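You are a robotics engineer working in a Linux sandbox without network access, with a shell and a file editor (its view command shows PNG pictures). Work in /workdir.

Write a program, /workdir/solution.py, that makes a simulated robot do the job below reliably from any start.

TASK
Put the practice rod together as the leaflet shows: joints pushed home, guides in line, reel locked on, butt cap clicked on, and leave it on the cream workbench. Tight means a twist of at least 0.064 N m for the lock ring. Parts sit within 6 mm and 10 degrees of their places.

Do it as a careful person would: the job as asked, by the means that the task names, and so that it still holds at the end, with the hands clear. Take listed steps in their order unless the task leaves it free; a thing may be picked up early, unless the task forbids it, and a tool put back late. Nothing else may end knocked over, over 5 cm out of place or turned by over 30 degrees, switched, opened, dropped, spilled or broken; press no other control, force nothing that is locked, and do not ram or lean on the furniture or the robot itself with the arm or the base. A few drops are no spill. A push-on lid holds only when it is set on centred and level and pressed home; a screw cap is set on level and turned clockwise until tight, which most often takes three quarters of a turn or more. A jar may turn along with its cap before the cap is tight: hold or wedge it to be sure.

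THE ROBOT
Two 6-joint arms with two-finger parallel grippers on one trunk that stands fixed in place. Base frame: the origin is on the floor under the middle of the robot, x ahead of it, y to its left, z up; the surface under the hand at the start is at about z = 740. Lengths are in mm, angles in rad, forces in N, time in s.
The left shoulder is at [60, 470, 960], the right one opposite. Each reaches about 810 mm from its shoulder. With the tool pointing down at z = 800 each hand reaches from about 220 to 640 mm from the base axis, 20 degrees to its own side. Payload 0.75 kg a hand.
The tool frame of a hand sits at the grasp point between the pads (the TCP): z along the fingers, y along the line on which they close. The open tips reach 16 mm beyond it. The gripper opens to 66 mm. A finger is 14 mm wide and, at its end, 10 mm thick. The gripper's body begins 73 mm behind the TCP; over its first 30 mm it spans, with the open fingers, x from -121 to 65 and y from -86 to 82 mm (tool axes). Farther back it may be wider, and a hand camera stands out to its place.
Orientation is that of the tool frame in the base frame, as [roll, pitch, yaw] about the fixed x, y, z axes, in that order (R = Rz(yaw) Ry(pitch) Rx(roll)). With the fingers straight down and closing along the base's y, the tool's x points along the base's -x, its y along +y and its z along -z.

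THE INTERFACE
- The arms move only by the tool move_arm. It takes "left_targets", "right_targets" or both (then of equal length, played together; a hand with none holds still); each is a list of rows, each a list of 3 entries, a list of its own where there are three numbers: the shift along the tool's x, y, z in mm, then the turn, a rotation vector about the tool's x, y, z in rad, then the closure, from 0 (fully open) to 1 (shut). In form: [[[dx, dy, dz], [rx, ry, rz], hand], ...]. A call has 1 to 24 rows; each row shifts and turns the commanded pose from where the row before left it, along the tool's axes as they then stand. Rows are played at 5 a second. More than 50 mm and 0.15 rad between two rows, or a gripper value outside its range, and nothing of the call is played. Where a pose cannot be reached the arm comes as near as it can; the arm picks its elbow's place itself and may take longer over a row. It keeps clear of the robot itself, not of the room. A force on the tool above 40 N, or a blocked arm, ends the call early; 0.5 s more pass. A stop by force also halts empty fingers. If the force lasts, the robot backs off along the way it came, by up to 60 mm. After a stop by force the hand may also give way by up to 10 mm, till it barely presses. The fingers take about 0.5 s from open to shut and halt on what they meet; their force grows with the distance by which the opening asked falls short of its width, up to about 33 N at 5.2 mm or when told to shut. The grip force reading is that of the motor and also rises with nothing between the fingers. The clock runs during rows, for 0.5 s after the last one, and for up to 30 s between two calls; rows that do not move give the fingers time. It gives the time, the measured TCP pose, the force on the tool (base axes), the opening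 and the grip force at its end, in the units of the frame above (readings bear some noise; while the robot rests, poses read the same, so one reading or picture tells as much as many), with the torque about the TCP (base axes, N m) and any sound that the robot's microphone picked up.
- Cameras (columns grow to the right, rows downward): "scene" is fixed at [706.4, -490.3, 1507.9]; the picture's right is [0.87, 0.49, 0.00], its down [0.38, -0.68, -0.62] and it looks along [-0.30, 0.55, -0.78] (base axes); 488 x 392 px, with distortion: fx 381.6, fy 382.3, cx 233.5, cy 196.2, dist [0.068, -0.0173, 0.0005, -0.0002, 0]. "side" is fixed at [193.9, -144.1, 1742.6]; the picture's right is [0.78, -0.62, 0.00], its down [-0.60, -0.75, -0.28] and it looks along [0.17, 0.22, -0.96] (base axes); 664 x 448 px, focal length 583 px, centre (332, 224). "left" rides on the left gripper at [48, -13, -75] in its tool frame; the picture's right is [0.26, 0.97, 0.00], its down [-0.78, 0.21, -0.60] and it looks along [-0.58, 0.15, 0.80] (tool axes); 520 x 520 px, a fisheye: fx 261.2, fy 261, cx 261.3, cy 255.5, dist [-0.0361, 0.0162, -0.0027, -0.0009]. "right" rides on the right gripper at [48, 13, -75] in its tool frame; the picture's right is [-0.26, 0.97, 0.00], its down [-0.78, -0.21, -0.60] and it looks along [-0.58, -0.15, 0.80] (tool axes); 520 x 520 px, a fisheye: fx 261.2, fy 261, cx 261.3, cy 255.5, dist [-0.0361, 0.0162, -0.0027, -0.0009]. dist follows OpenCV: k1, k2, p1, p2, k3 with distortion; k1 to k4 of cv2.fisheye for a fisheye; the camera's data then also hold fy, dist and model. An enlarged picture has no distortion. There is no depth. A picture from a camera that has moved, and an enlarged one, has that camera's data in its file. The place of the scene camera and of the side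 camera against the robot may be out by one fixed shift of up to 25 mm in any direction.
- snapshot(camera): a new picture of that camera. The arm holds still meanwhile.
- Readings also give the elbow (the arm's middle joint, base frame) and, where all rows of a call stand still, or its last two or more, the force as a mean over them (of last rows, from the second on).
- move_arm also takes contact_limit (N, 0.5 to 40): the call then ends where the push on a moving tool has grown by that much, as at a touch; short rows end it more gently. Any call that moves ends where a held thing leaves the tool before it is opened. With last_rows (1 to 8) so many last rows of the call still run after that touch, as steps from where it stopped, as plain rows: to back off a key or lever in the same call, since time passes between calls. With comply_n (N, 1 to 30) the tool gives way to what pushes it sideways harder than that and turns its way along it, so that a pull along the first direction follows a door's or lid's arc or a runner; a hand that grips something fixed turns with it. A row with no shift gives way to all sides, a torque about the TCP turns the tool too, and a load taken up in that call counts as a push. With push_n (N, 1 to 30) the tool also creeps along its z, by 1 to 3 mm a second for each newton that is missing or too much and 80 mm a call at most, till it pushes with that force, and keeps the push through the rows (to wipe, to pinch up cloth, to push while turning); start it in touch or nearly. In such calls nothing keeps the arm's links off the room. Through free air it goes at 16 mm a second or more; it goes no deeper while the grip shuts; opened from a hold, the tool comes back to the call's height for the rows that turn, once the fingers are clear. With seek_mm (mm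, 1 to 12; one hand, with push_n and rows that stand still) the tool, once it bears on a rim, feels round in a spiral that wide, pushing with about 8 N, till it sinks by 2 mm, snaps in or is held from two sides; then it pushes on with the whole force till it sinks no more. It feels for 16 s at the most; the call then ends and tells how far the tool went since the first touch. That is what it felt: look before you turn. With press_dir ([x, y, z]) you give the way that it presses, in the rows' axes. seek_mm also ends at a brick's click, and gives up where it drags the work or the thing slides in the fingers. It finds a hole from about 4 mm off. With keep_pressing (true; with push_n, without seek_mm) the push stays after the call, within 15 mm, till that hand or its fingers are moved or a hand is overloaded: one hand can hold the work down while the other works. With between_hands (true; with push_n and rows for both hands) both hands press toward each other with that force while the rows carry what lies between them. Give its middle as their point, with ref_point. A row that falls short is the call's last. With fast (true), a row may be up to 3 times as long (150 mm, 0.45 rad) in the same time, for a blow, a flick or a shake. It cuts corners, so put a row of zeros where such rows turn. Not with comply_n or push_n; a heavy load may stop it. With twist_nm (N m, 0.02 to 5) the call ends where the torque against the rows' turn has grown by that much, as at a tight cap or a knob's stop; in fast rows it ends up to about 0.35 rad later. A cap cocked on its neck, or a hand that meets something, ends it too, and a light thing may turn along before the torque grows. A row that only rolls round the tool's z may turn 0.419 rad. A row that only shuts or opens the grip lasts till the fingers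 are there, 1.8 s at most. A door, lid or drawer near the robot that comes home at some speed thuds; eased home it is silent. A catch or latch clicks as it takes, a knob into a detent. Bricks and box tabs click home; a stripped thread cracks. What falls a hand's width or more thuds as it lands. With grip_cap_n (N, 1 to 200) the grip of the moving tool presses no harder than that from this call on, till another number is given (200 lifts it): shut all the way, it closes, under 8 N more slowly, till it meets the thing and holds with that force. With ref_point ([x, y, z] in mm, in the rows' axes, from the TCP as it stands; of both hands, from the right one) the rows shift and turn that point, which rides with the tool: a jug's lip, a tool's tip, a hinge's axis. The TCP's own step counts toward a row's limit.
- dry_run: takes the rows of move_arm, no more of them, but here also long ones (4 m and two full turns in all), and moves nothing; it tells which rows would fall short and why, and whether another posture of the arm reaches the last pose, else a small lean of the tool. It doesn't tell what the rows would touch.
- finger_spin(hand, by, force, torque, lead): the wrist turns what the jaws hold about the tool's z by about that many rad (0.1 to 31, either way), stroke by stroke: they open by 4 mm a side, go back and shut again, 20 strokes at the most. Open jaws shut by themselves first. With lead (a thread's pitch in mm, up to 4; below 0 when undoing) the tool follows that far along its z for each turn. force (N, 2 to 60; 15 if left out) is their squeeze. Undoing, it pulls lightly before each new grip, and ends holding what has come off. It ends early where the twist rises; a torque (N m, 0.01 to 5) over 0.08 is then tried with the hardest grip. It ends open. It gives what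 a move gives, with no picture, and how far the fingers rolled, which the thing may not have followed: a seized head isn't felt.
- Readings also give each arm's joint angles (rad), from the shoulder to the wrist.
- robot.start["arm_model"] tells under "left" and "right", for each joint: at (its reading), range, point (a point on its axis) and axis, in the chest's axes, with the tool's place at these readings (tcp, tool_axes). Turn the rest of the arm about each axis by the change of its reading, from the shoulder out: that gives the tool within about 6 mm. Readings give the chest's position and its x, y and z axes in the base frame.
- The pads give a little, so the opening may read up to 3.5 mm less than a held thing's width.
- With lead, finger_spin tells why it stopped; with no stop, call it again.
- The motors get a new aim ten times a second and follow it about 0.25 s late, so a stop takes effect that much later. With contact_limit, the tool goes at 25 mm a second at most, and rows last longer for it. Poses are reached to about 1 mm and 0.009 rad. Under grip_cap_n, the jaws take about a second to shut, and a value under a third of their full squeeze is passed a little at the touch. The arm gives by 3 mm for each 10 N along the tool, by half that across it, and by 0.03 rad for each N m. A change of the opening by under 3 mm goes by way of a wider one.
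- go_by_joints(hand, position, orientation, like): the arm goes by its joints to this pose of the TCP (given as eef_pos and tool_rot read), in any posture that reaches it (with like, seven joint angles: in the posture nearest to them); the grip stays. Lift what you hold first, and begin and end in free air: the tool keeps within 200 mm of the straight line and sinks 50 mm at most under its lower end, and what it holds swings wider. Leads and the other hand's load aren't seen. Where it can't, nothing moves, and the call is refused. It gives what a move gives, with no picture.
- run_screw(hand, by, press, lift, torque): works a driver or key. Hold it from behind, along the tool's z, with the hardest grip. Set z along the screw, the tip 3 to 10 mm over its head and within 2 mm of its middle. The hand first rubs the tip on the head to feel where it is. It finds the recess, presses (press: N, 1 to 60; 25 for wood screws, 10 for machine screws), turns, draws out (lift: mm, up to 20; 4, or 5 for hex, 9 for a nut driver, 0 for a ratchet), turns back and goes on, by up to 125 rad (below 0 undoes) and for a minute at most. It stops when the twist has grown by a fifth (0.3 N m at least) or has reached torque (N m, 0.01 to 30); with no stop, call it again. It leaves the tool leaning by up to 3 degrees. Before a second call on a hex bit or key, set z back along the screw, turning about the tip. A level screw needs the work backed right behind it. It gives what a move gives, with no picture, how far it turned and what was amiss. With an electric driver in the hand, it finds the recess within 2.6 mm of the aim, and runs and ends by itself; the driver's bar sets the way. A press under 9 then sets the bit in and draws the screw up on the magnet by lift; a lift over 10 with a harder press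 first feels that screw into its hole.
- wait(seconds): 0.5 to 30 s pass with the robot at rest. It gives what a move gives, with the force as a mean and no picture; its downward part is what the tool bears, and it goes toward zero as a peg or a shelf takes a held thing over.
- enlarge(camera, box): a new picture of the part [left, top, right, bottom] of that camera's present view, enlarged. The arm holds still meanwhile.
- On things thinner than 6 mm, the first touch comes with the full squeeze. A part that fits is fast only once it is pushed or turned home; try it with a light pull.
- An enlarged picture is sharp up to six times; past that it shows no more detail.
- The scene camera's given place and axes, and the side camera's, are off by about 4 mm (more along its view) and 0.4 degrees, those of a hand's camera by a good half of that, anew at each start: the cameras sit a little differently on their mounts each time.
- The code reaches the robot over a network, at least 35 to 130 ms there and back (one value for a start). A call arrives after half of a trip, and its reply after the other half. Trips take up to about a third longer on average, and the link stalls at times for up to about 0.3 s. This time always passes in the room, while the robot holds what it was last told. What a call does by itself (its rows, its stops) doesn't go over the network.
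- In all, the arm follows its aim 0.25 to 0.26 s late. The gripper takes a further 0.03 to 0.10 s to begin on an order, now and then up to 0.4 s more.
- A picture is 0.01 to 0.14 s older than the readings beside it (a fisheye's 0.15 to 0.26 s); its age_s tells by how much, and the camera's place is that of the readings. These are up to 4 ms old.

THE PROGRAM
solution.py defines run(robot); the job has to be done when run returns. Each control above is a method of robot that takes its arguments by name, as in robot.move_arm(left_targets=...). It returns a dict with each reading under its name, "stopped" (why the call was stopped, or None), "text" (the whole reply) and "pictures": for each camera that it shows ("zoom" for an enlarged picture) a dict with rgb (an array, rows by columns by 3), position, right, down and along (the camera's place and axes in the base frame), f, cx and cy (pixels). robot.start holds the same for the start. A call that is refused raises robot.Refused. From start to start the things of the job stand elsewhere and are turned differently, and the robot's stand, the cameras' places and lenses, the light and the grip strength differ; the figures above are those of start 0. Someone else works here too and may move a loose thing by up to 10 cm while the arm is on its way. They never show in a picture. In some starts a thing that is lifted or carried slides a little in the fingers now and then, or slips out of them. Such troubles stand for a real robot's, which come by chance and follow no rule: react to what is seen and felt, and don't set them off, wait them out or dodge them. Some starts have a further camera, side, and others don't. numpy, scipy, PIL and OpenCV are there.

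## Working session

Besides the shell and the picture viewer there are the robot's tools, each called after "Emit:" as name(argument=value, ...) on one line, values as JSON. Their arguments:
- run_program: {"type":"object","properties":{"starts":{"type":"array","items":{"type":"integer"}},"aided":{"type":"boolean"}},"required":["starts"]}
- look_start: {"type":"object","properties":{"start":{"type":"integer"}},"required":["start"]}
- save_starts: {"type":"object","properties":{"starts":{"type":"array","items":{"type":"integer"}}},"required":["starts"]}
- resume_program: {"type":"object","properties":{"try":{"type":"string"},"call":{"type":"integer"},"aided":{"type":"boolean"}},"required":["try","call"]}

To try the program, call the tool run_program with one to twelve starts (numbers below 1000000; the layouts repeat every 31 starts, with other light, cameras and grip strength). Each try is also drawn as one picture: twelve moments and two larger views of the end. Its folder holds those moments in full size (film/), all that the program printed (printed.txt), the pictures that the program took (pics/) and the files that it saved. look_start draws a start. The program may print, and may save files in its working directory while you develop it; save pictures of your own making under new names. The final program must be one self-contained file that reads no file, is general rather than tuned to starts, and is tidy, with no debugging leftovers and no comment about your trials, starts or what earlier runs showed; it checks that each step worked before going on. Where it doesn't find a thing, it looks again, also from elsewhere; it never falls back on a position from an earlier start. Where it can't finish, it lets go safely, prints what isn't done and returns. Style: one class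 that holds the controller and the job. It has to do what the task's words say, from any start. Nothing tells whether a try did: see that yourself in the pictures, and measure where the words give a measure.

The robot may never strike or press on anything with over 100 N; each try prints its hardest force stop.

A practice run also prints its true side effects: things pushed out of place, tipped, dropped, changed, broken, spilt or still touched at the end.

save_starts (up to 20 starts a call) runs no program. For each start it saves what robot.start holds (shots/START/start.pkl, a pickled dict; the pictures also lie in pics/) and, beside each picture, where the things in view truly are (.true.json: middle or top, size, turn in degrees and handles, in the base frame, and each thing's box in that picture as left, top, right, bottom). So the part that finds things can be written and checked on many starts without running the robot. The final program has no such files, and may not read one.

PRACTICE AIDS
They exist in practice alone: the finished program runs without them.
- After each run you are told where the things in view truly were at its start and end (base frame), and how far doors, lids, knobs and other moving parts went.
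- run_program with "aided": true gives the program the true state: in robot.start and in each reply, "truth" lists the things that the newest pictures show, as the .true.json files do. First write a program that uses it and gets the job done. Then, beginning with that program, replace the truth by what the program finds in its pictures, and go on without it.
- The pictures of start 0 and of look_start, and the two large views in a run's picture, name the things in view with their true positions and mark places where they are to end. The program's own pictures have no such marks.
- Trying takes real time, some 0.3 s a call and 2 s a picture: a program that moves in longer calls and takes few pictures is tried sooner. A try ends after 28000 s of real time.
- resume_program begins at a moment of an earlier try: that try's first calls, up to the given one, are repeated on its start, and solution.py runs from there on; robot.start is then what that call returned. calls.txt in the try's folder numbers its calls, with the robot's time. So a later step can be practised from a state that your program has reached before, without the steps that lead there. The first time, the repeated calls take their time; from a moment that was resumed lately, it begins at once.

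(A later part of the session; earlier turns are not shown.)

```bash
cd /workdir; ls; ls runs | tail -8; wc src/*.py; cat dev/mk.sh; cat dev/sub.py; nproc
```

```text
bak
dev
pics
runs
shots
solution.py
src
start0
v
042_start48
042_start51
042_start63
042_start66
042_start71
043_start48
043_start63
043_start66
    87    305   2092 src/a_geom.py
   168   1322   9024 src/b_parts.py
   380   2786  18988 src/c_vis.py
   173   1310   7757 src/d_arm.py
   308   2026  16615 src/e_ctrl.py
   162   1182   9954 src/f_see.py
   370   2641  21286 src/g_job.py
   188   1182  10125 src/h_fit.py
   100    518   4798 src/i_plan.py
  1936  13272 100639 total
#!/bin/bash
cd /workdir; cat src/[a-m]_*.py dev/dbg.py > solution.py
[ -n "$1" ] && cat $(for f in ${1//,/ }; do echo dev/$f; done) >> solution.py; python3 -c "import ast;ast.parse(open('/workdir/solution.py').read())"
def sub(f,a,b,n=1):
    f='/workdir/'+f; s=open(f).read()
    if a not in s: print('NOT FOUND',f,a[:70]); return
    open(f,'w').write(s.replace(a,b,n))
def cut(f,a,b,new):
    """replace from the start of a up to the start of b (b=None: end)"""
    f='/workdir/'+f; s=open(f).read()
    try: i=s.index(a); j=len(s) if b is None else s.index(b,i+1)
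    except ValueError: print('NOT FOUND',f,a[:50],'..',b and b[:50]); open('/tmp/lost.txt','a').write(new); return
    open(f,'w').write(s[:i]+new+s[j:])
2
```

```bash
cd /workdir; cat src/a_geom.py src/b_parts.py src/d_arm.py
```

```text
"""Puts the practice rod together with two arms, guided by the hand cameras."""
from contextlib import suppress
from functools import lru_cache, partial
from itertools import product
from types import SimpleNamespace as Bag

import cv2
import numpy as np
from numpy.linalg import inv
from scipy.optimize import least_squares
from scipy.sparse.csgraph import dijkstra
from scipy.spatial import ConvexHull
from scipy.spatial.distance import cdist
from scipy.spatial.transform import Rotation

X, Y, Z = np.eye(3)
DEG = np.pi / 180


# ---------------------------------------------------------------- geometry

def rot(v):
    return Rotation.from_rotvec(v).as_matrix()


def turn(axis, a):
    c, s, R = np.cos(a), np.sin(a), np.eye(3)
    i, k = (axis + 1) % 3, (axis + 2) % 3
    R[i, i], R[i, k], R[k, i], R[k, k] = c, -s, s, c
    return R


def rotvec(R):
    return Rotation.from_matrix(R).as_rotvec()


def norm(v):
    return np.linalg.norm(v, axis=-1)


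def unit(v):
    v = np.asarray(v, float)
    return v / (norm(v)[..., None] + 1e-12)


def pose(R=np.eye(3), p=(0, 0, 0)):
    T = np.eye(4)
    T[:3, :3], T[:3, 3] = R, p
    return T


def shift(*p):
    return pose(p=np.ravel(p))


def spin(v, about=(0, 0, 0)):
    """The turn by rotation vector v about a point."""
    R = rot(v)
    return pose(R, about - R @ about)


def at(T, P):
    return np.asarray(P, float) @ T[:3, :3].T + T[:3, 3]


def axes_xz(x, z):
    """Axes with x as given and z as near to the given z as can be."""
    y = unit(np.cross(z, x))
    return np.column_stack([unit(x), y, np.cross(unit(x), y)])


def heading(a):
    return np.array([np.cos(a), np.sin(a), 0.0])


def wrap(a):
    return (a + np.pi) % (2 * np.pi) - np.pi


def aside(a, other, least):
    """The angle nearest to a that is at least so far from the other one."""
    return other + np.pi + np.clip(wrap(a - other - np.pi), least - np.pi, np.pi - least)


def level(T, height):
    """A pose brought to a height, with its x in the plane and its z up."""
    return pose(turn(2, np.arctan2(T[1, 0], T[0, 0])), (*T[:2, 3], height))


# --------------------------------------------------------------- the parts

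# Ranges of log(R/G), log(B/G) and log(brightest channel).
COLOURS = {
    'red': ((0.85, 9), (-0.45, 0.6), (4.4, 9)),
    'yellow': ((-0.05, 0.38), (-9, -0.85), (4.3, 9)),
    'green': ((-9, -0.2), (-9, -0.2), (3.6, 9)),
    'blue': ((-9, -0.1), (0.33, 9), (3.8, 9)),
    'white': ((-0.1, 0.25), (-0.42, 0.1), (4.8, 9)),
    'brown': ((0.42, 1.0), (-0.62, 0.0), (3.3, 5.15)),
    'grey': ((-0.05, 0.3), (-0.4, 0.1), (3.7, 4.95)),
    'cork': ((0.2, 0.45), (-0.7, -0.33), (4.6, 9)),
    'teal': ((-9, -0.08), (-0.1, 0.33), (3.0, 9)),
    'black': ((-0.3, 0.45), (-0.5, 0.3), (0, 4.45)),
}


def lathe(parts, rims=(), T=np.eye(4), bore=0):
    """A solid turned about x, from parts (s0, s1, r0, r1, colour) and rims (s, r) that show as lines."""
    return Bag(kind='lathe', parts=parts, rims=rims, T=T, bore=bore,
               s=np.ravel([p[:2] for p in parts]), r=np.ravel([p[2:4] for p in parts]))


def wire(points, gauge):
    return Bag(kind='wire', points=np.array(points, float), gauge=gauge)


def hull(corners, colour=None):
    corners = np.array(corners, float)
    h = ConvexHull(corners)
    edges = [(*corners[np.intersect1d(h.simplices[i], h.simplices[j])], h.equations[[i, j]])
             for i in range(len(h.simplices)) for j in h.neighbors[i]
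             if i < j and h.equations[i, :3] @ h.equations[j, :3] < 0.9999]
    return Bag(kind='hull', planes=h.equations, edges=edges, corners=corners, colour=colour)


def box(xs, ys, zs, colour=None):
    return hull([(x, y, z) for x in xs for y in ys for z in zs], colour)


def placed(shape, T):
    """A copy of a shape, moved by T."""
    return [lathe(s.parts, s.rims, T @ s.T, s.bore) if s.kind == 'lathe' else
            wire(at(T, s.points), s.gauge) if s.kind == 'wire' else hull(at(T, s.corners), s.colour) for s in shape]


def fingers(width):
    """Both fingers in the tool's frame."""
    corners = [(5.4, -0.2, 16.4), (5, 2.6, 16.4), (32, 6.6, -56), (32, 7, -90), (32, 52, -90), (32, 50, -56), (24, 42, -42)]
    return [hull([(3.3 + k * x, side * (width / 2 + y), z) for x, y, z in corners for k in (-1, 1)], 'black')
            for side in (-1, 1)]


def finger_outline(width):
    """The fingers' edges that stand out against the room in the hand camera's picture."""
    corners = np.array([(-22.8, 5.6, -45), (-1.84, 0, 16.2), (8.44, 0, 16.2), (7.97, 2.4, 16.2), (13.5, 12.7, -10)])
    line = np.vstack([np.linspace(a, b, n, endpoint=False) for a, b, n in zip(corners, corners[1:], (20, 8, 1, 12))])
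    return [wire((line + Y * width / 2) * [1, side, 1], 0) for side in (-1, 1)]


# A rod part's frame: origin at its thin end, x toward the butt, z toward the guides.
# Radii of spigot, blank (thin and thick end) and ferrule; places and height of the guides.
SECTIONS = {
    'red': Bag(spigot=1.0, blank=(1.3, 2.0), ferrule=3.65, guides=(60, 126), height=7.0),
    'yellow': Bag(spigot=1.85, blank=(1.9, 2.7), ferrule=4.2, guides=(60, 126), height=8.3),
    'green': Bag(spigot=2.4, blank=(2.5, 3.3), ferrule=4.7, guides=(100,), height=9.6),
    'blue': Bag(spigot=2.9, blank=(3.0, 3.75), ferrule=5.2, guides=(100,), height=13.5),
    'white': Bag(spigot=3.45, blank=(3.5, 4.2), ferrule=5.8, guides=(100,), height=15.0),
}
SPIGOT, LENGTH, BUTT, DOT = 24.0, 200.0, 277.0, 1.22
PITCH = LENGTH - SPIGOT


def blank_radius(name, s):
    if name == 'butt':
        return 3.8 + 0.01 * (s - SPIGOT)
    k = SECTIONS[name]
    return float(np.interp(s, (SPIGOT, 150, 176.5), (*k.blank, k.ferrule)))


def section(name):
    k = SECTIONS[name]
    start = 13 if name == 'red' else SPIGOT
    parts = [(0, 1.3, k.spigot - 0.8, k.spigot, None), (1.3, start, k.spigot, k.spigot, None if name == 'red' else 'grey')]
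    rims = [(0, k.spigot - 0.8), (start, k.spigot), (176.5, k.ferrule), (LENGTH, k.ferrule)]
    cuts = [start, *[g + d for g in k.guides for d in (-18.7, -7.5, 7.5, 17.5)], 150, 176.5]
    for i, (a, b) in enumerate(zip(cuts, cuts[1:])):
        wrapped = i % 2 and b < 150
        parts.append((a, b, *[blank_radius(name, s) + 0.2 * wrapped for s in (a, b)], name if wrapped else 'brown'))
    parts.append((176.5, LENGTH, k.ferrule, k.ferrule, name))
    shape, a = [lathe(parts, rims)], np.linspace(-np.pi, np.pi, 17)
    for g in k.guides:
        snake = k.height < 10
        r = (k.height - (0 if snake else 2.3)) / 2
        z = blank_radius(name, g) + k.height - r + r * np.cos(a)
        shape.append(wire(np.column_stack([g + snake * 2.1 * a, r * np.sin(a), z]), 0.3 if snake else 0.7))
    return shape


def butt():
    cork = [(56, 7.4), (65, 8.9), (90, 11.1), (110, 12.2), (130, 12.4), (155, 11.7), (166, 11.8), (180, 12.7)]
    front = lathe([(0, 1.5, 2.9, 3.78, None), (1.5, 24, 3.78, 3.78, 'grey'), (24, 52, 3.8, 4.1, 'brown'), (52, 56, 5.45, 5.45, None),
                   *[(a, b, ra, rb, 'cork') for (a, ra), (b, rb) in zip(cork, cork[1:])], (180, 185, 10.2, 10.2, None)],
                  [(0, 2.9), (24, 3.8), (52, 4.1), (56, 7.4), (180, 12.7), (185, 10.2)])
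    seat = lathe([(185, 246, 8, 8, 'brown'), (246, 266, 7.9, 7.9, None), (266, 276, 5.9, 5.9, None), (276, 277, 5.9, 4.7, None)],
                 [(246, 8), (266, 7.9), (277, 4.7)])
    return [seat, front, box((180.4, 185), (-8.1, 8.1), (8.1, 11.9)), box((185.3, 189.1), (-8.3, 8.3), (4.3, 12))]


def reel():
    """Origin in the middle of the foot's sole, x along the foot, y toward the handle, z toward the spool."""
    drum = lathe([(-17, -11.6, 19.9, 19.9, None), (-11, 13, 30.35, 30.35, None), (13, 13.8, 27, 27, None), (13.8, 18.9, 30, 30, 'teal')],
                 [(-17, 19.9), (-11.05, 23.1), (-11, 30.35), (13, 30.35), (13.8, 30), (18.9, 30), (18.95, 24), (21.9, 6.1)],
                 pose(axes_xz(Y, Z), HUB))
    foot = [(i * x, k * 5.8, z) for x, z in ((TOE, 0), (TOE, 1), (20, 2.6), (6.4, 3.8)) for i in (-1, 1) for k in (-1, 1)]
    return [drum, hull(foot, 'teal'), box((-6.4, 6.4), (-4.7, 4.7), (3.8, 12.9), 'teal')]


# Ring and cap have their origin in the mouth, with x toward the top.
HUB, TOE = 42.7 * Z, 31.2
SEATED = shift(217.1, 0, 8.2)
THREAD, LOCKED, CAPPED, LEAD = 250.3, 245.0, 264.3, 1.5 / (2 * np.pi)
AROUND = np.array([(x, y, z) for x in (0, 18) for y in (-14, 14) for z in (-14, 14)])
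SHAPES = {**{name: section(name) for name in SECTIONS}, 'butt': butt(), 'reel': reel(),
          'ring': [lathe([(0, 16, 14.2, 14.2, None)], [(0, 14.2), (4.7, 14.2), (16, 14.1), (16.05, 9.6)], bore=8.4)],
          'cap': [lathe([(0, 9, 11, 13.5, 'black'), (9, 16, 13.5, 13.5, 'black'), (16, 20, 13.5, 11, 'black')], [(0, 11), (20, 11)])]}
ORDER, FITTINGS = (*SECTIONS, 'butt'), ('reel', 'ring', 'cap')

# How the sections lie in their rest, whose origin is between the middles of their axes.
BENCH, RESTING = 740.0, 764.0
SLOTS = {name: pose(axes_xz(way * X, guides), (-100 * way, y, 0)) for name, y, way, guides in (
    ('yellow', -68, 1, Y), ('blue', -34, 1, -Z), ('red', 0, 1, -Y), ('white', 34, -1, Y), ('green', 68, -1, -Y))}
SHAPES['rest'] = [solid for name, T in SLOTS.items() for solid in placed(SHAPES[name], T)]


def pattern(name):
    """What a lying thing shows from above: colours, each with its points about the thing's middle."""
    def row(places, aside=(0,)):
        return np.array([(x, y) for x in places for y in aside], float)

    def circle(r, a=np.arange(0, 360, 36)):
        return r * np.column_stack([np.cos(np.multiply(a, DEG)), np.sin(np.multiply(a, DEG))])

    if name in SECTIONS:
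        wraps = [g + d for g in SECTIONS[name].guides for d in (-113, -87)]
        return [(name, row((82, 88, 94))), (name, row(wraps)), ('thing', row(range(-95, 76, 17))), ('brown', row((-66, 50, 60, 68)))]
    if name == 'rest':
        return [(name, at(T, np.outer((183, 193), X))[:, :2]) for name, T in SLOTS.items()] + [
            ('plain', row((-130, 130), (-60, 0, 60))), ('thing', row((-85, 0, 85), (-80, 0, 80)))]
    if name == 'butt':
        return [('brown', row((-106, -96, 58, 72, 86, 100))), ('cork', row(range(-60, 40, 16))), ('thing', row(range(-132, 135, 24))),
                ('plain', row((-125, -110, 115, 130), (-30, 30)))]
    if name == 'reel':
        return [('teal', np.vstack([circle(24), circle(12)])), ('thing', row((-28, -18, 18, 28), (41,))),
                ('plain', circle(50, range(165, 376, 30))), ('plain', row((-50, 50), (41,)))]
    return [('thing', circle(11))] * 3 + [('plain', circle(33, range(a, a + 90, 30))) for a in range(0, 360, 90)]


def lying(name):
    """How high over the bench a thing's pattern is, and the poses that the thing may have in the pattern's frame."""
    if name in ORDER:
        middle = shift(-(BUTT if name == 'butt' else LENGTH) / 2, 0, 0)
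        return 20 if name == 'butt' else 15, [middle @ pose(turn(0, a * DEG)) for a in (90, -90, 0, 180)]
    if name == 'reel':
        return 24, [pose(axes_xz(X, -Y), -7 * Z) @ shift(-HUB)]
    return (RESTING - BENCH, [np.eye(4)]) if name == 'rest' else (10, [pose(axes_xz(Z, X), -10 * Z)])


# ---------------------------------------------------------------- the arms

HANDS = ('left', 'right')
OTHER = {'left': 'right', 'right': 'left'}
SIDE = {'left': 1, 'right': -1}
SHOULDER = {h: np.array([60, 470 * SIDE[h], 960.0]) for h in HANDS}
SENSE = {h: np.array([-SIDE[h], 1, 1, -SIDE[h], 1, -SIDE[h]]) for h in HANDS}
UPPER, FORE, WRIST, KINK = 305.85, 300.0, 199.75, 0.19595
LIMITS = np.array([(-3.05, 3.05), (-1.81, 1.22), (0.04, 3.10), (-3.05, 3.05), (-1.83, 2.19), (-3.05, 3.05)])
WEIGHT = np.array([3, 3, 2.5, 1, 1, 0.6])
PAD = np.array([3.3, 0, 5.0])


def links(hand, q):
    """Elbow, wrist and tool pose at the joint angles q."""
    base = turn(2, q[0])
    elbow = SHOULDER[hand] + UPPER * (base @ turn(1, q[1] + KINK))[:, 2]
    fore = base @ turn(1, q[1] + q[2] - np.pi / 2)
    wrist = elbow + FORE * fore[:, 0]
    R = fore @ turn(0, q[3]) @ turn(1, q[4]) @ turn(0, q[5]) @ turn(1, np.pi / 2)
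    return elbow, wrist, pose(R, wrist + WRIST * R[:, 2])


def forward(hand, q):
    return links(hand, q)[2]


def leeway(q):
    """How far each joint is from its limits, and the wrist from lying straight."""
    return np.r_[np.minimum(q - LIMITS[:, 0], LIMITS[:, 1] - q), abs(q[4]) - 0.2]


def posture(hand, T, margin=0.0, bend=1):
    """The joint angles that put the tool at T, the wrist bent down (1) or up (-1); None if there are none."""
    w = T[:3, 3] - WRIST * T[:3, 2] - SHOULDER[hand]
    d = norm(w)
    if not 60 < d < UPPER + FORE - 2 - 100 * margin:
        return None
    q0 = np.arctan2(w[1], w[0])
    q1 = np.arccos(w[2] / d) - np.arccos((UPPER ** 2 + d * d - FORE ** 2) / (2 * UPPER * d)) - KINK
    q2 = np.pi + KINK - np.arccos((UPPER ** 2 + FORE ** 2 - d * d) / (2 * UPPER * FORE))
    M = (turn(2, q0) @ turn(1, q1 + q2 - np.pi / 2)).T @ T[:3, :3]
    q3, q4 = np.arctan2(bend * M[1, 2], -bend * M[2, 2]), bend * np.arccos(np.clip(M[0, 2], -1, 1))
    N = (turn(0, q3) @ turn(1, q4)).T @ M
    q = np.array([q0, q1, q2, q3, q4, np.arctan2(N[1, 0], -N[2, 0])])
    return q if leeway(q).min() > margin else None


def gap(A, B):
    """Shift and turn that lead from pose A to pose B, in the outer frame's axes."""
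    return np.r_[B[:3, 3] - A[:3, 3], rotvec(B[:3, :3] @ A[:3, :3].T)]


def between(A, B, t):
    d = t * gap(A, B)
    return pose(rot(d[3:]) @ A[:3, :3], A[:3, 3] + d[:3])


def grasp(part, s, way, facing, tilt=0.0, pad=PAD):
    """The tool pose that holds a rod part at s, reaching in along `way`.

    The hand's camera lies toward the butt (facing 1) or toward the tip (-1); the fingers
    lean that way by `tilt`.
    """
    R = axes_xz(facing * part[:3, 0], way) @ turn(1, tilt)
    return pose(R, at(part, s * X) - R @ pad)


CORE = {'reel': HUB + 4 * Y, 'ring': 15 * X, 'cap': 16 * X}
NEAR_END = {'red': 78, 'yellow': 78, 'green': 58, 'blue': 58, 'white': 58, 'butt': 68}
OPENING = {**dict.fromkeys(SECTIONS, 28), 'butt': 42, 'reel': 66, 'ring': 44, 'cap': 44}
GRIP = pose(axes_xz(-Z, -X), (PAD[2] + 15) * Z)


def grasp_from_above(name, part, yaw, lean):
    """The tool pose that holds the lying reel, or the standing ring or cap."""
    R = axes_xz(turn(2, yaw) @ -part[:3, 2] * [1, 1, 0], -Z) @ turn(1, lean)
    return pose(R, at(part, CORE[name]) - R @ (PAD * [name == 'reel', 0, 1]))


def grips(name, stray):
    """The ways to pick a part up, each with its cost; each gives the tool's pose from the part's.

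    A stray section may lie on the bare bench or across another, so it is taken with the fingertips.
    """
    if name in FITTINGS:
        yaws = range(-30, 31, 15) if name == 'reel' else range(-90, 91, 30)
        return [(abs(lean) + abs(yaw) / 25, partial(grasp_from_above, name, yaw=yaw * DEG, lean=lean * DEG))
                for lean in range(-30, 31, 5) for yaw in yaws]
    places = [(0, NEAR_END[name], {'red': 0, 'yellow': 22}.get(name, 20))] + [(32, 78, 15)] * (name == 'red')
    places += [(120, s, tilt) for s in (110, 130, 150) for tilt in (-15, 0, 15)] * (stray or name == 'butt')
    pad = PAD + 5 * Z * (stray and name != 'butt')
    return [(cost + abs(lean) + 30 * (abs(lean) > 30),
             lambda T, s=s, tilt=tilt, lean=lean: grasp(T, s, rot(T[:3, 0] * lean * DEG) @ -Z, -1, tilt * DEG, pad))
            for cost, s, tilt in places for lean in range(-40, 41, 5)]


def centred(name, H):
    """A part's pose in the hand once the pads have pressed it into the plane between them."""
    core = CORE.get(name, grip_place(H) * X)
    axis = H[:3, int(name == 'reel')]
    return shift(0, -at(H, core)[1], 0) @ spin(np.cross(axis, axis * [1, 0, 1]), at(H, core)) @ H


def grip_place(H):
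    """Where along a rod part a hand holds it."""
    return at(inv(H), PAD)[0]


def grip_roll(H):
    """From which side a hand holds a rod part: 0 with the guides turned away from it."""
    return np.arctan2(-H[2, 1], H[2, 2])


FINGER_BALLS = np.array([(3, side * y, z, r) for side in (-1, 1)
                         for y, z, r in ((2, 10, 7), (6, -3, 12), (12, -22, 18), (24, -48, 26))], float)
HAND_BALLS = np.array([(0, y, -88, 34 - abs(y) / 8) for y in (-62, -31, 0, 31, 62)] + [
    (50, -13, -80, 18), (-92, 0, -96, 33), (-50, 0, -105, 24), (0, 0, -125, 42), (0, 0, -162, 48)])
ALONG_ARM = np.linspace(0, 1, 7)[:, None]


def at4(T, B):
    """Balls (x, y, z, radius), moved by T."""
    B = np.reshape(B, (-1, 4))
    return np.column_stack([at(T, B[:, :3]), B[:, 3]])


def hand_balls(hand, width):
    """Balls that cover the fingers (the first eight) and the rest of a hand, in the tool's frame."""
    return np.vstack([FINGER_BALLS + np.sign(FINGER_BALLS) * [0, width / 2, 0, 0], HAND_BALLS * [1, SIDE[hand], 1, 1]])


def balls(hand, q, width, load=()):
    """Balls that cover a hand, its arm, and what it holds."""
    elbow, wrist, T = links(hand, q)
    arm = np.vstack([np.r_[a, ra] + ALONG_ARM * np.r_[b - a, rb - ra]
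                     for a, b, ra, rb in ((wrist, elbow, 48, 42), (elbow, SHOULDER[hand], 55, 60))])
    return at4(T, hand_balls(hand, width)), arm, at4(T, load)


def apart(a, b):
    """The least distance between two sets of balls."""
    if not len(a) or not len(b):
        return 1e3
    return (cdist(a[:, :3], b[:, :3]) - a[:, 3:] - b[:, 3]).min()


def leaflet_clearance(B, back):
    """How far each ball's middle is from the leaflet, which leans away from a foot behind `back`."""
    return np.maximum((back - B[:, 0] + 0.45 * (B[:, 2] - BENCH)) * 0.91, B[:, 2] - 1010)


def room_clearance(B, room):
    """How far balls stay from the bench's things, the robot's deck and mast, the leaflet, the shelf and the next benches."""
    x, y, z, r = B.T
    deck = np.hypot(np.maximum(x - 195, 0), np.maximum(z - 832, 0))
    mast = np.maximum(x - 120, 1400 - z)
    leaflet = leaflet_clearance(B, room.back)
    shelf = np.maximum(room.edge + 335 - x, 1660 - z)
    beside = np.maximum(np.minimum(room.left - y, y - room.right), z - 1020)
    return (np.min([z - 780, deck, mast, leaflet, shelf, beside, room.edge + 640 - x], 0) - r).min()


BULK = {**{name: np.array([(s, 0, 0, 9) for s in np.linspace(0, LENGTH, 11)]) for name in SECTIONS},
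        'butt': np.array([(s, 0, 0, 12) for s in np.linspace(0, BUTT, 16)]),
        'reel': np.array([(0, 3, 43, 34), (-22, 0, 2, 10), (22, 0, 2, 10), (0, 22, 43, 22)], float),
        'ring': np.array([(8, 0, 0, 16.0)]), 'cap': np.array([(10, 0, 0, 15.0)]),
        'rest': np.array([(x, y, -38, 20.0) for x in np.linspace(-95, 95, 7) for y in np.linspace(-82, 82, 7)] +
                         [(x, y, -6, 10) for x in (-60, 60) for y in np.linspace(-80, 80, 11)]),
        'cradle': np.array([(x, y, -38, 20.0) for x in np.linspace(68, 188, 6) for y in (-14, 14)] +
                           [(x, y, -8, 9) for x in (83, 173) for y in (-16, 0, 16)])}
```

```bash
cd /workdir; cat src/e_ctrl.py src/f_see.py
```

```text
MOUNT = {'left': pose(rot([-0.5441, -0.4184, 1.2642]), [48, -13, -75.3]),
         'right': pose(rot([-0.4489, -0.582, 1.7593]), [48, 13, -75.3])}
DOWN = axes_xz(-X, -Z)
PARK = {h: pose(DOWN, [300, 380 * SIDE[h], 1020]) for h in HANDS}
STOW = {h: pose(turn(2, 1.3 * SIDE[h]) @ DOWN, [130, 700 * SIDE[h], 1080]) for h in HANDS}
PICKER = {**dict.fromkeys(SECTIONS, 'left'), **dict.fromkeys(('butt', *FITTINGS), 'right')}


def hold(hand, name, s, roll, play, side):
    """A hand's grip on the rod: by which part, where, from which side give or take `play`, and which way it faces."""
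    return Bag(hand=hand, name=name, s=s, roll=roll * DEG, play=play * DEG, side=side)


# While a part is the rod's last: the grip in which the next one is fitted, and a spare grip for the other hand.
HOLDS = {**{name: (hold('right', name, 155, roll, 8, 1), hold('left', name, NEAR_END[name], roll - 180, 25, -1))
            for name, roll in (('red', 197), ('yellow', 156), ('green', 134), ('blue', 200))},
         'white': (hold('left', 'white', 155, 190, 8, 1), hold('right', 'blue', 60, 197, 8, 1)),
         'butt': (hold('left', 'butt', 135, -45, 15, 1), hold('right', 'butt', 80, 90, 4, -1))}


class Setback(Exception):
    """A step did not work; it may be tried again."""


class RodBuilder:
    """The controller of both arms, and the job."""

    def __init__(self, robot):
        self.robot = robot
        self.joints, self.width, self.clicks = {}, {}, 0
        self.note(robot.start)
        self.aim, self.plan = dict(self.joints), dict(self.joints)
        self.offset = {h: np.zeros(6) for h in HANDS}
        self.lag = {h: np.array([[-3, -24, -9, -3, -3, -3], [3, 10, 6, 3, 3, 3]]) * 1e-3 for h in HANDS}
        self.trend = {h: np.zeros(6) for h in HANDS}
        self.closure = {h: 0.0 for h in HANDS}
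        self.mount, self.lens = dict(MOUNT), robot.start['pictures']
        self.room = Bag(edge=200, back=540, left=640, right=-580)
        self.dice = np.random.default_rng(0)
        self.place, self.strays, self.search_near = {}, set(), np.array([450, 220])
        self.held = {h: None for h in HANDS}
        self.rod, self.fitted, self.twist = ['red'], {}, 0.0
        self.calibrated = self.locked = self.laid_down = False
        self.skew, self.way_out = np.eye(4), None
        self.setback, self.failures, self.start_afresh = None, 0, False

    # ------------------------------------------------------------- moving

    def note(self, reply):
        self.reply = reply
        self.clicks += any(word in reply.get('text', '').partition('heard')[2] for word in ('snap', 'click'))
        for h in HANDS:
            self.joints[h] = np.delete(reply[h + '_joint angles'], 2) * SENSE[h]
            self.width[h] = reply[h + '_width']

    def angles(self, hand):
        return self.joints[hand] + self.offset[hand]

    def tool(self, hand):
        return forward(hand, self.angles(hand))

    def planned(self, hand):
        return forward(hand, self.plan[hand])

    def reach(self, hand, T, bend=None):
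        q = posture(hand, T, 0, bend or np.sign(self.plan[hand][4]))
        if q is None:
            raise Setback(f'the {hand} hand cannot reach {T[:3, 3].round()}')
        return q

    def path(self, hand, goal):
        """Joint angles on the way to given joint angles, or on the straight way to a pose."""
        if goal.ndim == 1:
            return np.linspace(self.plan[hand], goal, 25)
        way = [self.reach(hand, between(self.planned(hand), goal, t)) for t in np.linspace(0, 1, 25)[1:]]
        return np.array([self.plan[hand], *way])

    def rows(self, hand, way):
        """Rows that lead through the joint angles, each joint aimed ahead by what its friction holds it back."""
        rows, (low, high) = [], self.lag[hand]
        for q in way:
            self.trend[hand] = np.clip(self.trend[hand] + (q - self.plan[hand]) / 0.0015, -1, 1)
            aim = q - self.offset[hand] + (high + low + self.trend[hand] * (high - low)) / 2
            d = gap(forward(hand, self.aim[hand]), forward(hand, aim))
            aim = self.aim[hand] + (aim - self.aim[hand]) / max(1, norm(d[:3]) / 47, norm(d[3:]) / 0.143)
            step = inv(forward(hand, self.aim[hand])) @ forward(hand, aim)
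            rows.append([step[:3, 3].tolist(), rotvec(step[:3, :3]).tolist(), self.closure[hand]])
            self.aim[hand], self.plan[hand] = aim, q
        return rows

    def anchor(self, hand):
        """Commands the pose in which an arm stands, so that the rows that follow start from a known one."""
        self.plan[hand], self.trend[hand] = self.angles(hand), np.zeros(6)
        self.aim[hand] = self.joints[hand] + self.lag[hand].mean(0)
        T = forward(hand, self.aim[hand])
        with suppress(self.robot.Refused):
            self.note(self.robot.go_by_joints(hand=hand, position=T[:3, 3].tolist(), like=list(self.reply[hand + '_joint angles']),
                                              orientation=Rotation.from_matrix(T[:3, :3]).as_euler('xyz').tolist()))
            log('anchored', hand, (self.aim[hand] - self.joints[hand]) * 1e3)

    def play(self, ways, rest=1):
        """Leads the hands through joint angles, one set a row, and learns from it how far the joints lag."""
        count = len(next(iter(ways.values()))) + rest
        ways = {h: np.vstack([way] + [way[-1]] * rest) for h, way in ways.items()}
        before = dict(self.joints)
        for i in range(0, count, 24):
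            self.note(self.robot.move_arm(**{h + '_targets': self.rows(h, way[i:i + 24]) for h, way in ways.items()}))
            watch(self)
            if self.reply['stopped']:
                for h in HANDS:
                    if h in ways or h in self.reply['stopped']:
                        self.aim[h], self.plan[h] = self.joints[h], self.angles(h)
                raise Setback(self.reply['stopped'])
            astray = i + 24 >= count and any(abs(self.joints[h] - self.aim[h]).max() > 0.5 for h in ways)
            if astray or 'out of reach' in self.reply['text']:
                for h in ways:
                    self.anchor(h)
                raise Setback('an arm fell short')
        for h in ways:
            for k in np.flatnonzero((abs(self.joints[h] - before[h]) > 0.08) & (abs(self.trend[h]) == 1)):
                side = int(self.trend[h][k] > 0)
                self.lag[h][side, k] += 0.3 * np.clip(self.aim[h][k] - self.joints[h][k] - self.lag[h][side, k], -0.01, 0.01)

    def move(self, goals, step=22, swing=0.1, rest=1):
        """Moves one or both hands; a row covers about `step` mm and `swing` rad at most."""
        ways = {h: self.path(h, goal) for h, goal in goals.items()}
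        count = 2
        for h, way in ways.items():
            poses = [forward(h, q) for q in way]
            d = np.array([gap(a, b) for a, b in zip(poses, poses[1:])])
            count = max(count, 24 * norm(d[:, :3]).max() / step, 24 * norm(d[:, 3:]).max() / swing,
                        24 * abs(np.diff(way, axis=0)).max() / 0.2)
        pace = np.ones(int(np.ceil(count))) if count < 6 else np.r_[0.3, 0.7, np.ones(int(count) - 1), 0.7, 0.3]
        t = 24 * np.cumsum(pace) / pace.sum()
        self.play({h: np.column_stack([np.interp(t, range(25), c) for c in way.T]) for h, way in ways.items()}, rest)

    def nudge(self, hand, d, **pace):
        self.move({hand: shift(d) @ self.planned(hand)}, **pace)

    def relax(self, *hands):
        """Takes the push out of the arms, where they stand."""
        for h in hands:
            self.plan[h], self.trend[h] = self.angles(h), np.zeros(6)
        self.play({h: [self.plan[h]] for h in hands})

    def grip(self, hand, width, rows=3):
        """Opens or shuts the fingers while the arm stands."""
        self.closure[hand] = float(np.clip(1 - width / 66, 0, 1))
        self.play({hand: [self.plan[hand]]}, rows - 1)

    # ----------------------------------------------------------- planning

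    def load(self, hand):
        """Balls that cover what a hand holds, in the tool's frame."""
        part = self.held[hand]
        if not part:
            return ()
        if part.name not in self.rod:
            return at4(part.H, BULK[part.name])
        k = self.rod.index(part.name)
        B = [at4(shift(PITCH * (i - k), 0, 0), BULK[name]) for i, name in enumerate(self.rod)]
        return at4(part.H, np.vstack(B + [at4(T, BULK[name]) for name, T in self.fitted.items()]))

    def clearance(self, hand, way):
        """For each of these joint angles: the room to the other arm, and to everything else.

        A long rod that is held by a thin section also lacks room where it leans far.
        """
        other, part = OTHER[hand], self.held[hand]
        still = np.vstack(balls(other, self.angles(other), self.width[other], self.load(other)))
        width, carried, room = max(self.width[hand], 66 * (1 - self.closure[hand])), self.load(hand), []
        frail = part and part.name in self.rod and part.name != 'butt' and len(self.rod) > 2
        for q in way:
            body, arm, load = balls(hand, q, width, carried)
            moving = np.vstack([body, arm[:-3], load])
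            upright = 200 * (unit(load[0] - load[10])[2] - 0.7) if frail else 1e3
            room.append((apart(moving, still), min(apart(load, arm), room_clearance(moving, self.room), upright)))
        return np.array(room)

    def route(self, hand, end):
        """Joint angles by which an arm gets through free air to `end`, or None."""
        start = self.plan[hand]
        ends = self.clearance(hand, (start, end))
        if ends[1, 0] < 0:
            return None
        stops, dice = [start, end], self.dice

        def roomy(way):
            need = np.minimum(*[c - 3 + 25 * norm((way - q) * WEIGHT)[:, None] for c, q in zip(ends, (start, end))])
            return (self.clearance(hand, way) >= np.minimum(20, need)).all()

        @lru_cache(None)
        def free(i, k):
            way = np.linspace(stops[i], stops[k], int(norm((stops[k] - stops[i]) * WEIGHT) / 0.08) + 6)
            return all(roomy(way[first::6]) for first in (3, 1, 4, 2, 0, 5))

        if free(0, 1):
            return stops
        for k in range(6000):
            q = start + dice.random() * (end - start) + dice.standard_normal(6) * dice.uniform(0.2, 1.6) / WEIGHT
            if k % 2:
                T = between(forward(hand, start), forward(hand, end), dice.random())
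                T = shift(dice.normal(0, 110, 3)) @ spin(dice.normal(0, (0.15, 0.15, 1.2)), T[:3, 3]) @ T
                q = posture(hand, T, 0, np.sign(q[4]))
            if q is not None and leeway(q).min() > 0.1 and roomy(q[None]):
                stops.append(q)
                if len(stops) > 200:
                    break
        cost = cdist(stops * WEIGHT, stops * WEIGHT) + 0.5
        for _ in range(2000):
            onward, chain = dijkstra(cost, indices=1, return_predecessors=True)[1], [0]
            if onward[0] < 0:
                break
            while chain[-1] != 1:
                chain.append(onward[chain[-1]])
            blocked = next((leg for leg in zip(chain, chain[1:]) if not free(*sorted(leg))), None)
            if blocked is None:
                return [stops[i] for i in chain]
            cost[blocked] = cost[blocked[::-1]] = 0

    def park(self, hand, spots=PARK):
        """Takes a hand out of the way: an empty one to its spot, and a full one to its own side, upright as it is."""
        bend, poses = 1, [spots[hand]]
        if self.held[hand]:
            bend, poses = np.sign(self.plan[hand][4]), []
        poses += [pose(turn(2, a * SIDE[hand]) @ self.planned(hand)[:3, :3], (x, 340 * SIDE[hand], z))
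                  for a in (0, 0.6, 1.2) for x, z in ((330, 1020), (420, 1020), (420, 1150))]
        for T in poses:
            q = posture(hand, T, 0.08, bend)
            if q is not None and self.clearance(hand, [q]).min() > 15:
                return self.travel(hand, q, False)

    def make_way(self, hand, needed):
        """Shifts a hand aside, by as little as frees the room that the balls `needed` take."""
        ways = unit([(x, y * SIDE[hand], z) for x in (0, -1) for y in (1, 0) for z in (0, 1)][:-2] + [Z - X])
        if apart(np.vstack(balls(hand, self.plan[hand], self.width[hand], self.load(hand))), needed) > 30:
            return
        for d in [far * way for far in (50, 100, 160, 230, 320) for way in ways]:
            q = posture(hand, shift(d) @ self.planned(hand), 0.08, np.sign(self.plan[hand][4]))
            if (q is not None and apart(np.vstack(balls(hand, q, self.width[hand], self.load(hand))), needed) > 40
                    and self.clearance(hand, [q]).min() > 15):
                return self.travel(hand, q, False)
        self.park(hand)

    def travel(self, hand, goal, yielding=True):
        """Takes a hand through free air to a pose or to joint angles; the other arm makes way if it has to."""
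        end = goal if goal.ndim == 1 else self.reach(hand, goal)
        if yielding:
            self.make_way(OTHER[hand], np.vstack(balls(hand, end, 66, self.load(hand))))
        route = self.route(hand, end)
        if route is None and yielding:
            log('making way (park) for', hand)
            self.park(OTHER[hand], STOW)
            route = self.route(hand, end)
        if route is None:
            log('NO WAY', self.clearance(hand, (self.plan[hand], end)).ravel())
            keep(self, 'noway', hand, end)
            raise Setback(f'there is no free way for the {hand} hand')
        log('travel', hand, len(route), self.clearance(hand, [route[0], end]).ravel().round())
        for q in route[1:]:
            self.move({hand: q}, step=30, swing=0.08 if len(self.load(hand)) > 15 else 0.12)
        log('   residual', hand, gap(self.tool(hand), self.planned(hand)) * S6)

    def stage(self, scene, centre, toward):
        """Finds where in the air two hands best work together, and gives each hand's first posture there.

        `scene(u)` gives each hand's poses in the rod's frame, and a cost, for a free number u. The point
        `centre` of the rod comes near the middle of the bench, and its butt end points about along `toward`;
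        after a failure, somewhere else is preferred.
        """
        loads, wish = {h: self.load(h) for h in HANDS}, self.dice.normal(0, min(self.failures, 1.5), 6)

        def strain(hand, way):
            if any(q is None for q in way) or np.ptp(way, axis=0).max() > 1.5:
                return 1e6
            edge = np.min([leeway(q) for q in way], 0) - [0, 0, 0.3, 0, -0.15, 0, 0.1]
            d = way[0] - self.plan[hand]
            far = np.hypot(norm(d * WEIGHT), d[3] + d[5])
            return 60 * (np.maximum(0.35 - edge, 0) ** 2).sum() + max(0.2, len(loads[hand]) / 60) * far

        def trial(z):
            R = axes_xz(toward, -X) @ rot([0, 0.2 * z[3], 0.2 * z[4]]) @ turn(0, z[5] * 2)
            W = pose(R, [410, 0, 980] + z[:3] * [50, 70, 60]) @ shift(-centre, 0, 0)
            (poses, cost), ways = scene(z[6]), {}
            for h in poses:
                ways[h] = min(([posture(h, W @ T, 0.06, bend) for T in poses[h]] for bend in (1, -1)), key=partial(strain, h))
                cost += strain(h, ways[h]) + len(loads[h]) / 8 * (np.cross(W[:3, 0], Z) @ (W @ poses[h][0])[:3, 1]) ** 2
            for k in (0, -1) if cost < 1e6 else ():
                (body_a, arm_a, load_a), (body_b, arm_b, load_b) = (balls(h, ways[h][k], 20, loads[h]) for h in poses)
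                bodies = np.vstack([body_a, body_b, load_a, load_b])
                room = [room_clearance(np.vstack([bodies, arm_a[:-3], arm_b[:-3]]), self.room), apart(arm_a, arm_b),
                        apart(arm_a[1:], np.vstack([body_b, load_a, load_b])),
                        apart(arm_b[1:], np.vstack([body_a, load_a, load_b]))]
                cost += (np.maximum(40 - np.array(room), 0) ** 2).sum() / 150
            cost += 0.25 * norm((z[:6] - wish)[:6 if self.failures else 5]) ** 2
            return Bag(z=z, u=z[6], cost=cost, **{h: way[0] for h, way in ways.items()})

        tried = [trial(z) for z in self.dice.standard_normal((500, 7))]
        for size in (0.4, 0.3, 0.2, 0.12, 0.08):
            tried = sorted(tried, key=lambda t: t.cost)[:5]
            tried += [trial(z) for near in tried for z in near.z + size * self.dice.standard_normal((14, 7))]
        best = min(tried, key=lambda t: t.cost)
        log('stage', best.cost, best.z, best.left, best.right)
        if best.cost > 60:
            raise Setback('there is no room for both hands')
        return vars(best)

    # ------------------------------------------------------------- seeing

    def eye(self, hand):
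        return self.tool(hand) @ self.mount[hand]

    def look(self, hand, points=None):
        """A picture from a hand's camera: the whole of it, or the part about some points."""
        if points is not None:
            uv = project(make_view(self.lens[hand], self.eye(hand)), np.array(points))
            half = max(44, np.ptp(uv, axis=0).max() / 2 + 12)
            if half < 130:
                u, v = np.clip((uv.min(0) + uv.max(0)) / 2, half, 520 - half)
                box = [float(x) for x in (u - half, v - half, u + half, v + half)]
                return make_view(self.robot.enlarge(camera=hand, box=box)['pictures']['zoom'], self.eye(hand))
        return make_view(self.robot.snapshot(camera=hand)['pictures'][hand], self.eye(hand))

    def screens(self):
        return [(self.tool(h), fingers(self.width[h])) for h in HANDS]

    def shape(self, name, neighbours=1, fittings=FITTINGS):
        """A part together with its neighbours in the rod, and with what is fitted to it."""
        if name not in self.rod:
            return SHAPES[name]
        k = self.rod.index(name)
        parts = {other: shift(PITCH * (i - k), 0, 0) for i, other in enumerate(self.rod) if abs(i - k) <= neighbours}
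        parts.update({other: T for other, T in self.fitted.items() if other in fittings and name == 'butt'})
        return [solid for other, T in parts.items() for solid in placed(SHAPES[other], T)]

    def see(self, hand, name, T, spread, frame):
        """Looks at a part that is expected at T, and gives its pose."""
        view, shape = self.look(hand), self.shape(name)
        found = fit(view, shape, T, frame, spread, self.screens(), widths=(1, 2.2, 4), enough=max(0.78, MERIT[name] + 0.05))
        log('see', hand, name, found.merit, found.colour, int(found.count), gap(frame, found.T @ inv(T) @ frame) * S6, view=view, shape=shape, T=found.T)
        if found.merit < MERIT[name] or name in self.place and not rightly_coloured(view, name, found.T, self.screens()):
            if self.place.pop(name, None) is not None:
                self.search_near = frame[:2, 3]
            raise Setback(f'the {name} part is not where it was')
        return found.T

    def lookouts(self):
        """Postures in which a free hand sees the bench, patch by patch, from where the search begins."""
        patches = [np.r_[self.dice.normal((x, y), 15), BENCH] for x in (330, 470, 610) for y in range(-500, 501, 200)]
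        for P in sorted(patches, key=lambda P: norm(P[:2] - self.search_near)):
            for hand, lean in product(HANDS if P[1] > 0 else HANDS[::-1], (0, 15, 30, 45)):
                R = level(pose(axes_xz(P - SHOULDER[hand], Z)), 0)[:3, :3] @ turn(1, -lean * DEG) @ DOWN
                q = posture(hand, pose(R, P - 280 * R[:, 2]), 0.08)
                if not self.held[hand] and q is not None and self.clearance(hand, [q])[0, 1] > 10:
                    yield hand, q
                    break

    def spot(self, hand, view, name):
        """Looks closely at the likely places of a thing in a view. Gives its pose, or None."""
        spread = {'rest': (6, 6, 12, 3, 3, 3), 'reel': (4, 4, 4, 2, 2, 10), 'ring': (3, 3, 2, 1, 1, 0.01),
                  'cap': (3, 3, 2, 1, 1, 0.01)}.get(name, (5, 4, 8, 12, 2, 2))
        outline = np.vstack([P for _, P in pattern(name)]) @ np.eye(2, 3)
        for score, seed in scan(view, name):
            if score < {'rest': 0.4, 'ring': 0.75, 'cap': 0.75}.get(name, 0.55):
                break
            zoom = self.look(hand, at(seed, outline))
            found = best_fit(fit(zoom, self.shape(name), seed @ T, seed, spread, self.screens(), 4 if name == 'rest' else 1.5)
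                             for T in lying(name)[1])
            log('spot', hand, name, float(score), found.T[:3, 3], name, found.merit, found.colour, view=zoom, shape=self.shape(name), T=found.T)
            if found.merit > MERIT[name] + 0.06 and rightly_coloured(zoom, name, found.T, self.screens()):
                return found.T

    def find(self, names):
        """Searches the bench till all these things are found. Gives the hand that looked last."""
        for hand, q in self.lookouts():
            self.closure[hand] = 0.0
            self.travel(hand, q)
            view = self.look(hand)
            log('lookout', hand, self.tool(hand)[:3, 3], view=view)
            for name in [name for name in names if name not in self.place]:
                T = self.spot(hand, view, name)
                if T is not None:
                    self.place[name] = T
                    if name in SECTIONS:
                        self.strays.add(name)
                    if name == 'butt' and 'cradle' not in self.place:
                        self.place['cradle'], self.room.back = level(T, RESTING), at(T, BUTT / 2 * X)[0] + 40
            if all(name in self.place for name in names):
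                return hand
        raise Setback('not found on the bench: ' + ', '.join(name for name in names if name not in self.place))

    # -------------------------------------------------------- calibrating

    def find_mount(self, hand):
        """Learns how the camera sits on the hand from where it sees the fingers."""
        view = self.look(hand)
        view.T = MOUNT[hand]
        found = fit(view, finger_outline(self.width[hand]), np.eye(4), shift(view.T[:3, 3]), (2.8, 2.2, 3.2, 0.2, 0.2, 0.2))
        log('mount', hand, found.merit, (inv(found.T) @ MOUNT[hand])[:3, 3])
        if found.merit < 0.7:
            raise Setback(f'the {hand} camera does not show its fingers clearly')
        self.mount[hand] = inv(found.T) @ MOUNT[hand]

    def sight_poses(self, hand, target, count=6):
        """Postures that show a target and together tell the most about the joints' zero errors."""
        dice, choices, screen = self.dice, [], fingers(40)
        while len(choices) < 80:
            R = turn(1, dice.uniform(-1.5, 0.4)) @ turn(0, dice.uniform(-0.5, 0.5)) @ DOWN @ turn(2, dice.uniform(-2, 2))
            T = pose(R, dice.uniform((260, -170, 900), (480, 170, 1040)) + Y * max(0, SIDE[hand]) * 160)
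            view, q = make_view({**self.lens[hand], 'rgb': 0}, T @ self.mount[hand]), posture(hand, T, 0.15)
            if (q is not None and abs(q[3]) < 2.2 and unit(view.T[:3, 3] - target)[2] > 0.45
                    and norm(project(view, target) - view.c) < 160 and self.clearance(hand, [q]).min() > 25
                    and not any(hides(f, self.mount[hand][:3, 3], at(inv(T), [target]))[0] for f in screen)):
                choices.append(q)
        known, chosen = np.eye(6) * 1e-2, []
        gains = [np.column_stack([gap(forward(hand, q), forward(hand, q + d)) * [1, 1, 1, 200, 200, 200]
                                  for d in np.eye(6) * 1e-3]) for q in choices]
        for _ in range(count):
            i = max(range(len(choices)), key=lambda i: np.linalg.slogdet(known + gains[i].T @ gains[i])[1])
            known += gains[i].T @ gains[i]
            gains.pop(i)
            chosen.append(choices.pop(i))
        return sorted(chosen, key=lambda q: q[5])

    def reconcile(self, seen, T):
        """Takes the joints' zero errors, and the rest's pose near T, that best explain how it was seen."""
        def rest(x):
            return level(shift(*x[12:14], 0) @ T @ pose(turn(2, x[14])), RESTING)

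        def misfit(x):
            errors = [gap(forward(h, q + x[6 * HANDS.index(h):][:6]), rest(x) @ inv(M)) / [1.5, 1.5, 1.5, 0.007, 0.007, 0.007]
                      for h, q, M in seen]
            return np.concatenate(errors + [x[:12] / np.tile([0.015, 0.015, 0.015, 0.04, 0.04, 0.04], 2)])

        best = least_squares(misfit, np.r_[self.offset['left'], self.offset['right'], 0, 0, 0], loss='soft_l1', f_scale=2, x_scale='jac')
        for h, offset in zip(HANDS, best.x[:12].reshape(2, 6)):
            self.plan[h], self.offset[h] = self.plan[h] + offset - self.offset[h], offset
        return rest(best.x), np.median(norm(best.fun[:-12].reshape(-1, 6)))

    def calibrate(self):
        """Learns the arms' errors by looking at the section rest from many postures, and where the bench begins."""
        for hand in HANDS:
            self.park(hand)
            self.find_mount(hand)
        self.place.clear()
        hand = self.find(['rest'])
        T = self.place['rest']
        seen, views = [(hand, self.joints[hand], inv(self.tool(hand)) @ T)], []
        corners = [(x, y, 0) for x in (-115, 115) for y in (-90, 90)]
        for hand in (hand, OTHER[hand]):
            T, _ = self.reconcile(seen, T)
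            for q in self.sight_poses(hand, T[:3, 3]):
                self.travel(hand, q)
                view = self.look(hand, at(T, corners))
                found = fit(view, SHAPES['rest'], T, view.T, (6, 6, 6, 2, 2, 2), self.screens(), 4, (1, 2, 3))
                found = fit(view, SHAPES['rest'], found.T, found.T, (4, 4, 4, 3, 3, 3), self.screens(), 4)
                log('cal', hand, found.merit, found.colour, gap(T, found.T) * S6, view=view, shape=SHAPES['rest'], T=found.T)
                if found.merit > 0.62:
                    seen.append((hand, self.joints[hand], inv(self.tool(hand)) @ found.T))
                    T, _ = self.reconcile(seen, T)
            self.park(hand)
            views.append(self.look(hand))
        T, misfit = self.reconcile(seen, T)
        log('offsets', *[self.offset[h] / DEG for h in HANDS], T[:2, 3], np.arctan2(T[1, 0], T[0, 0]) / DEG, 'misfit', misfit, 'edge', front_edge(views))
        if misfit > 4 or min(sum(h == hand for h, *_ in seen) for hand in HANDS) < 4:
            raise Setback('the views of the section rest do not agree')
        self.place = {'rest': T, **{name: T @ slot for name, slot in SLOTS.items()}}
        self.room.edge, self.search_near, self.calibrated = front_edge(views), np.array([500, -130]), True
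```

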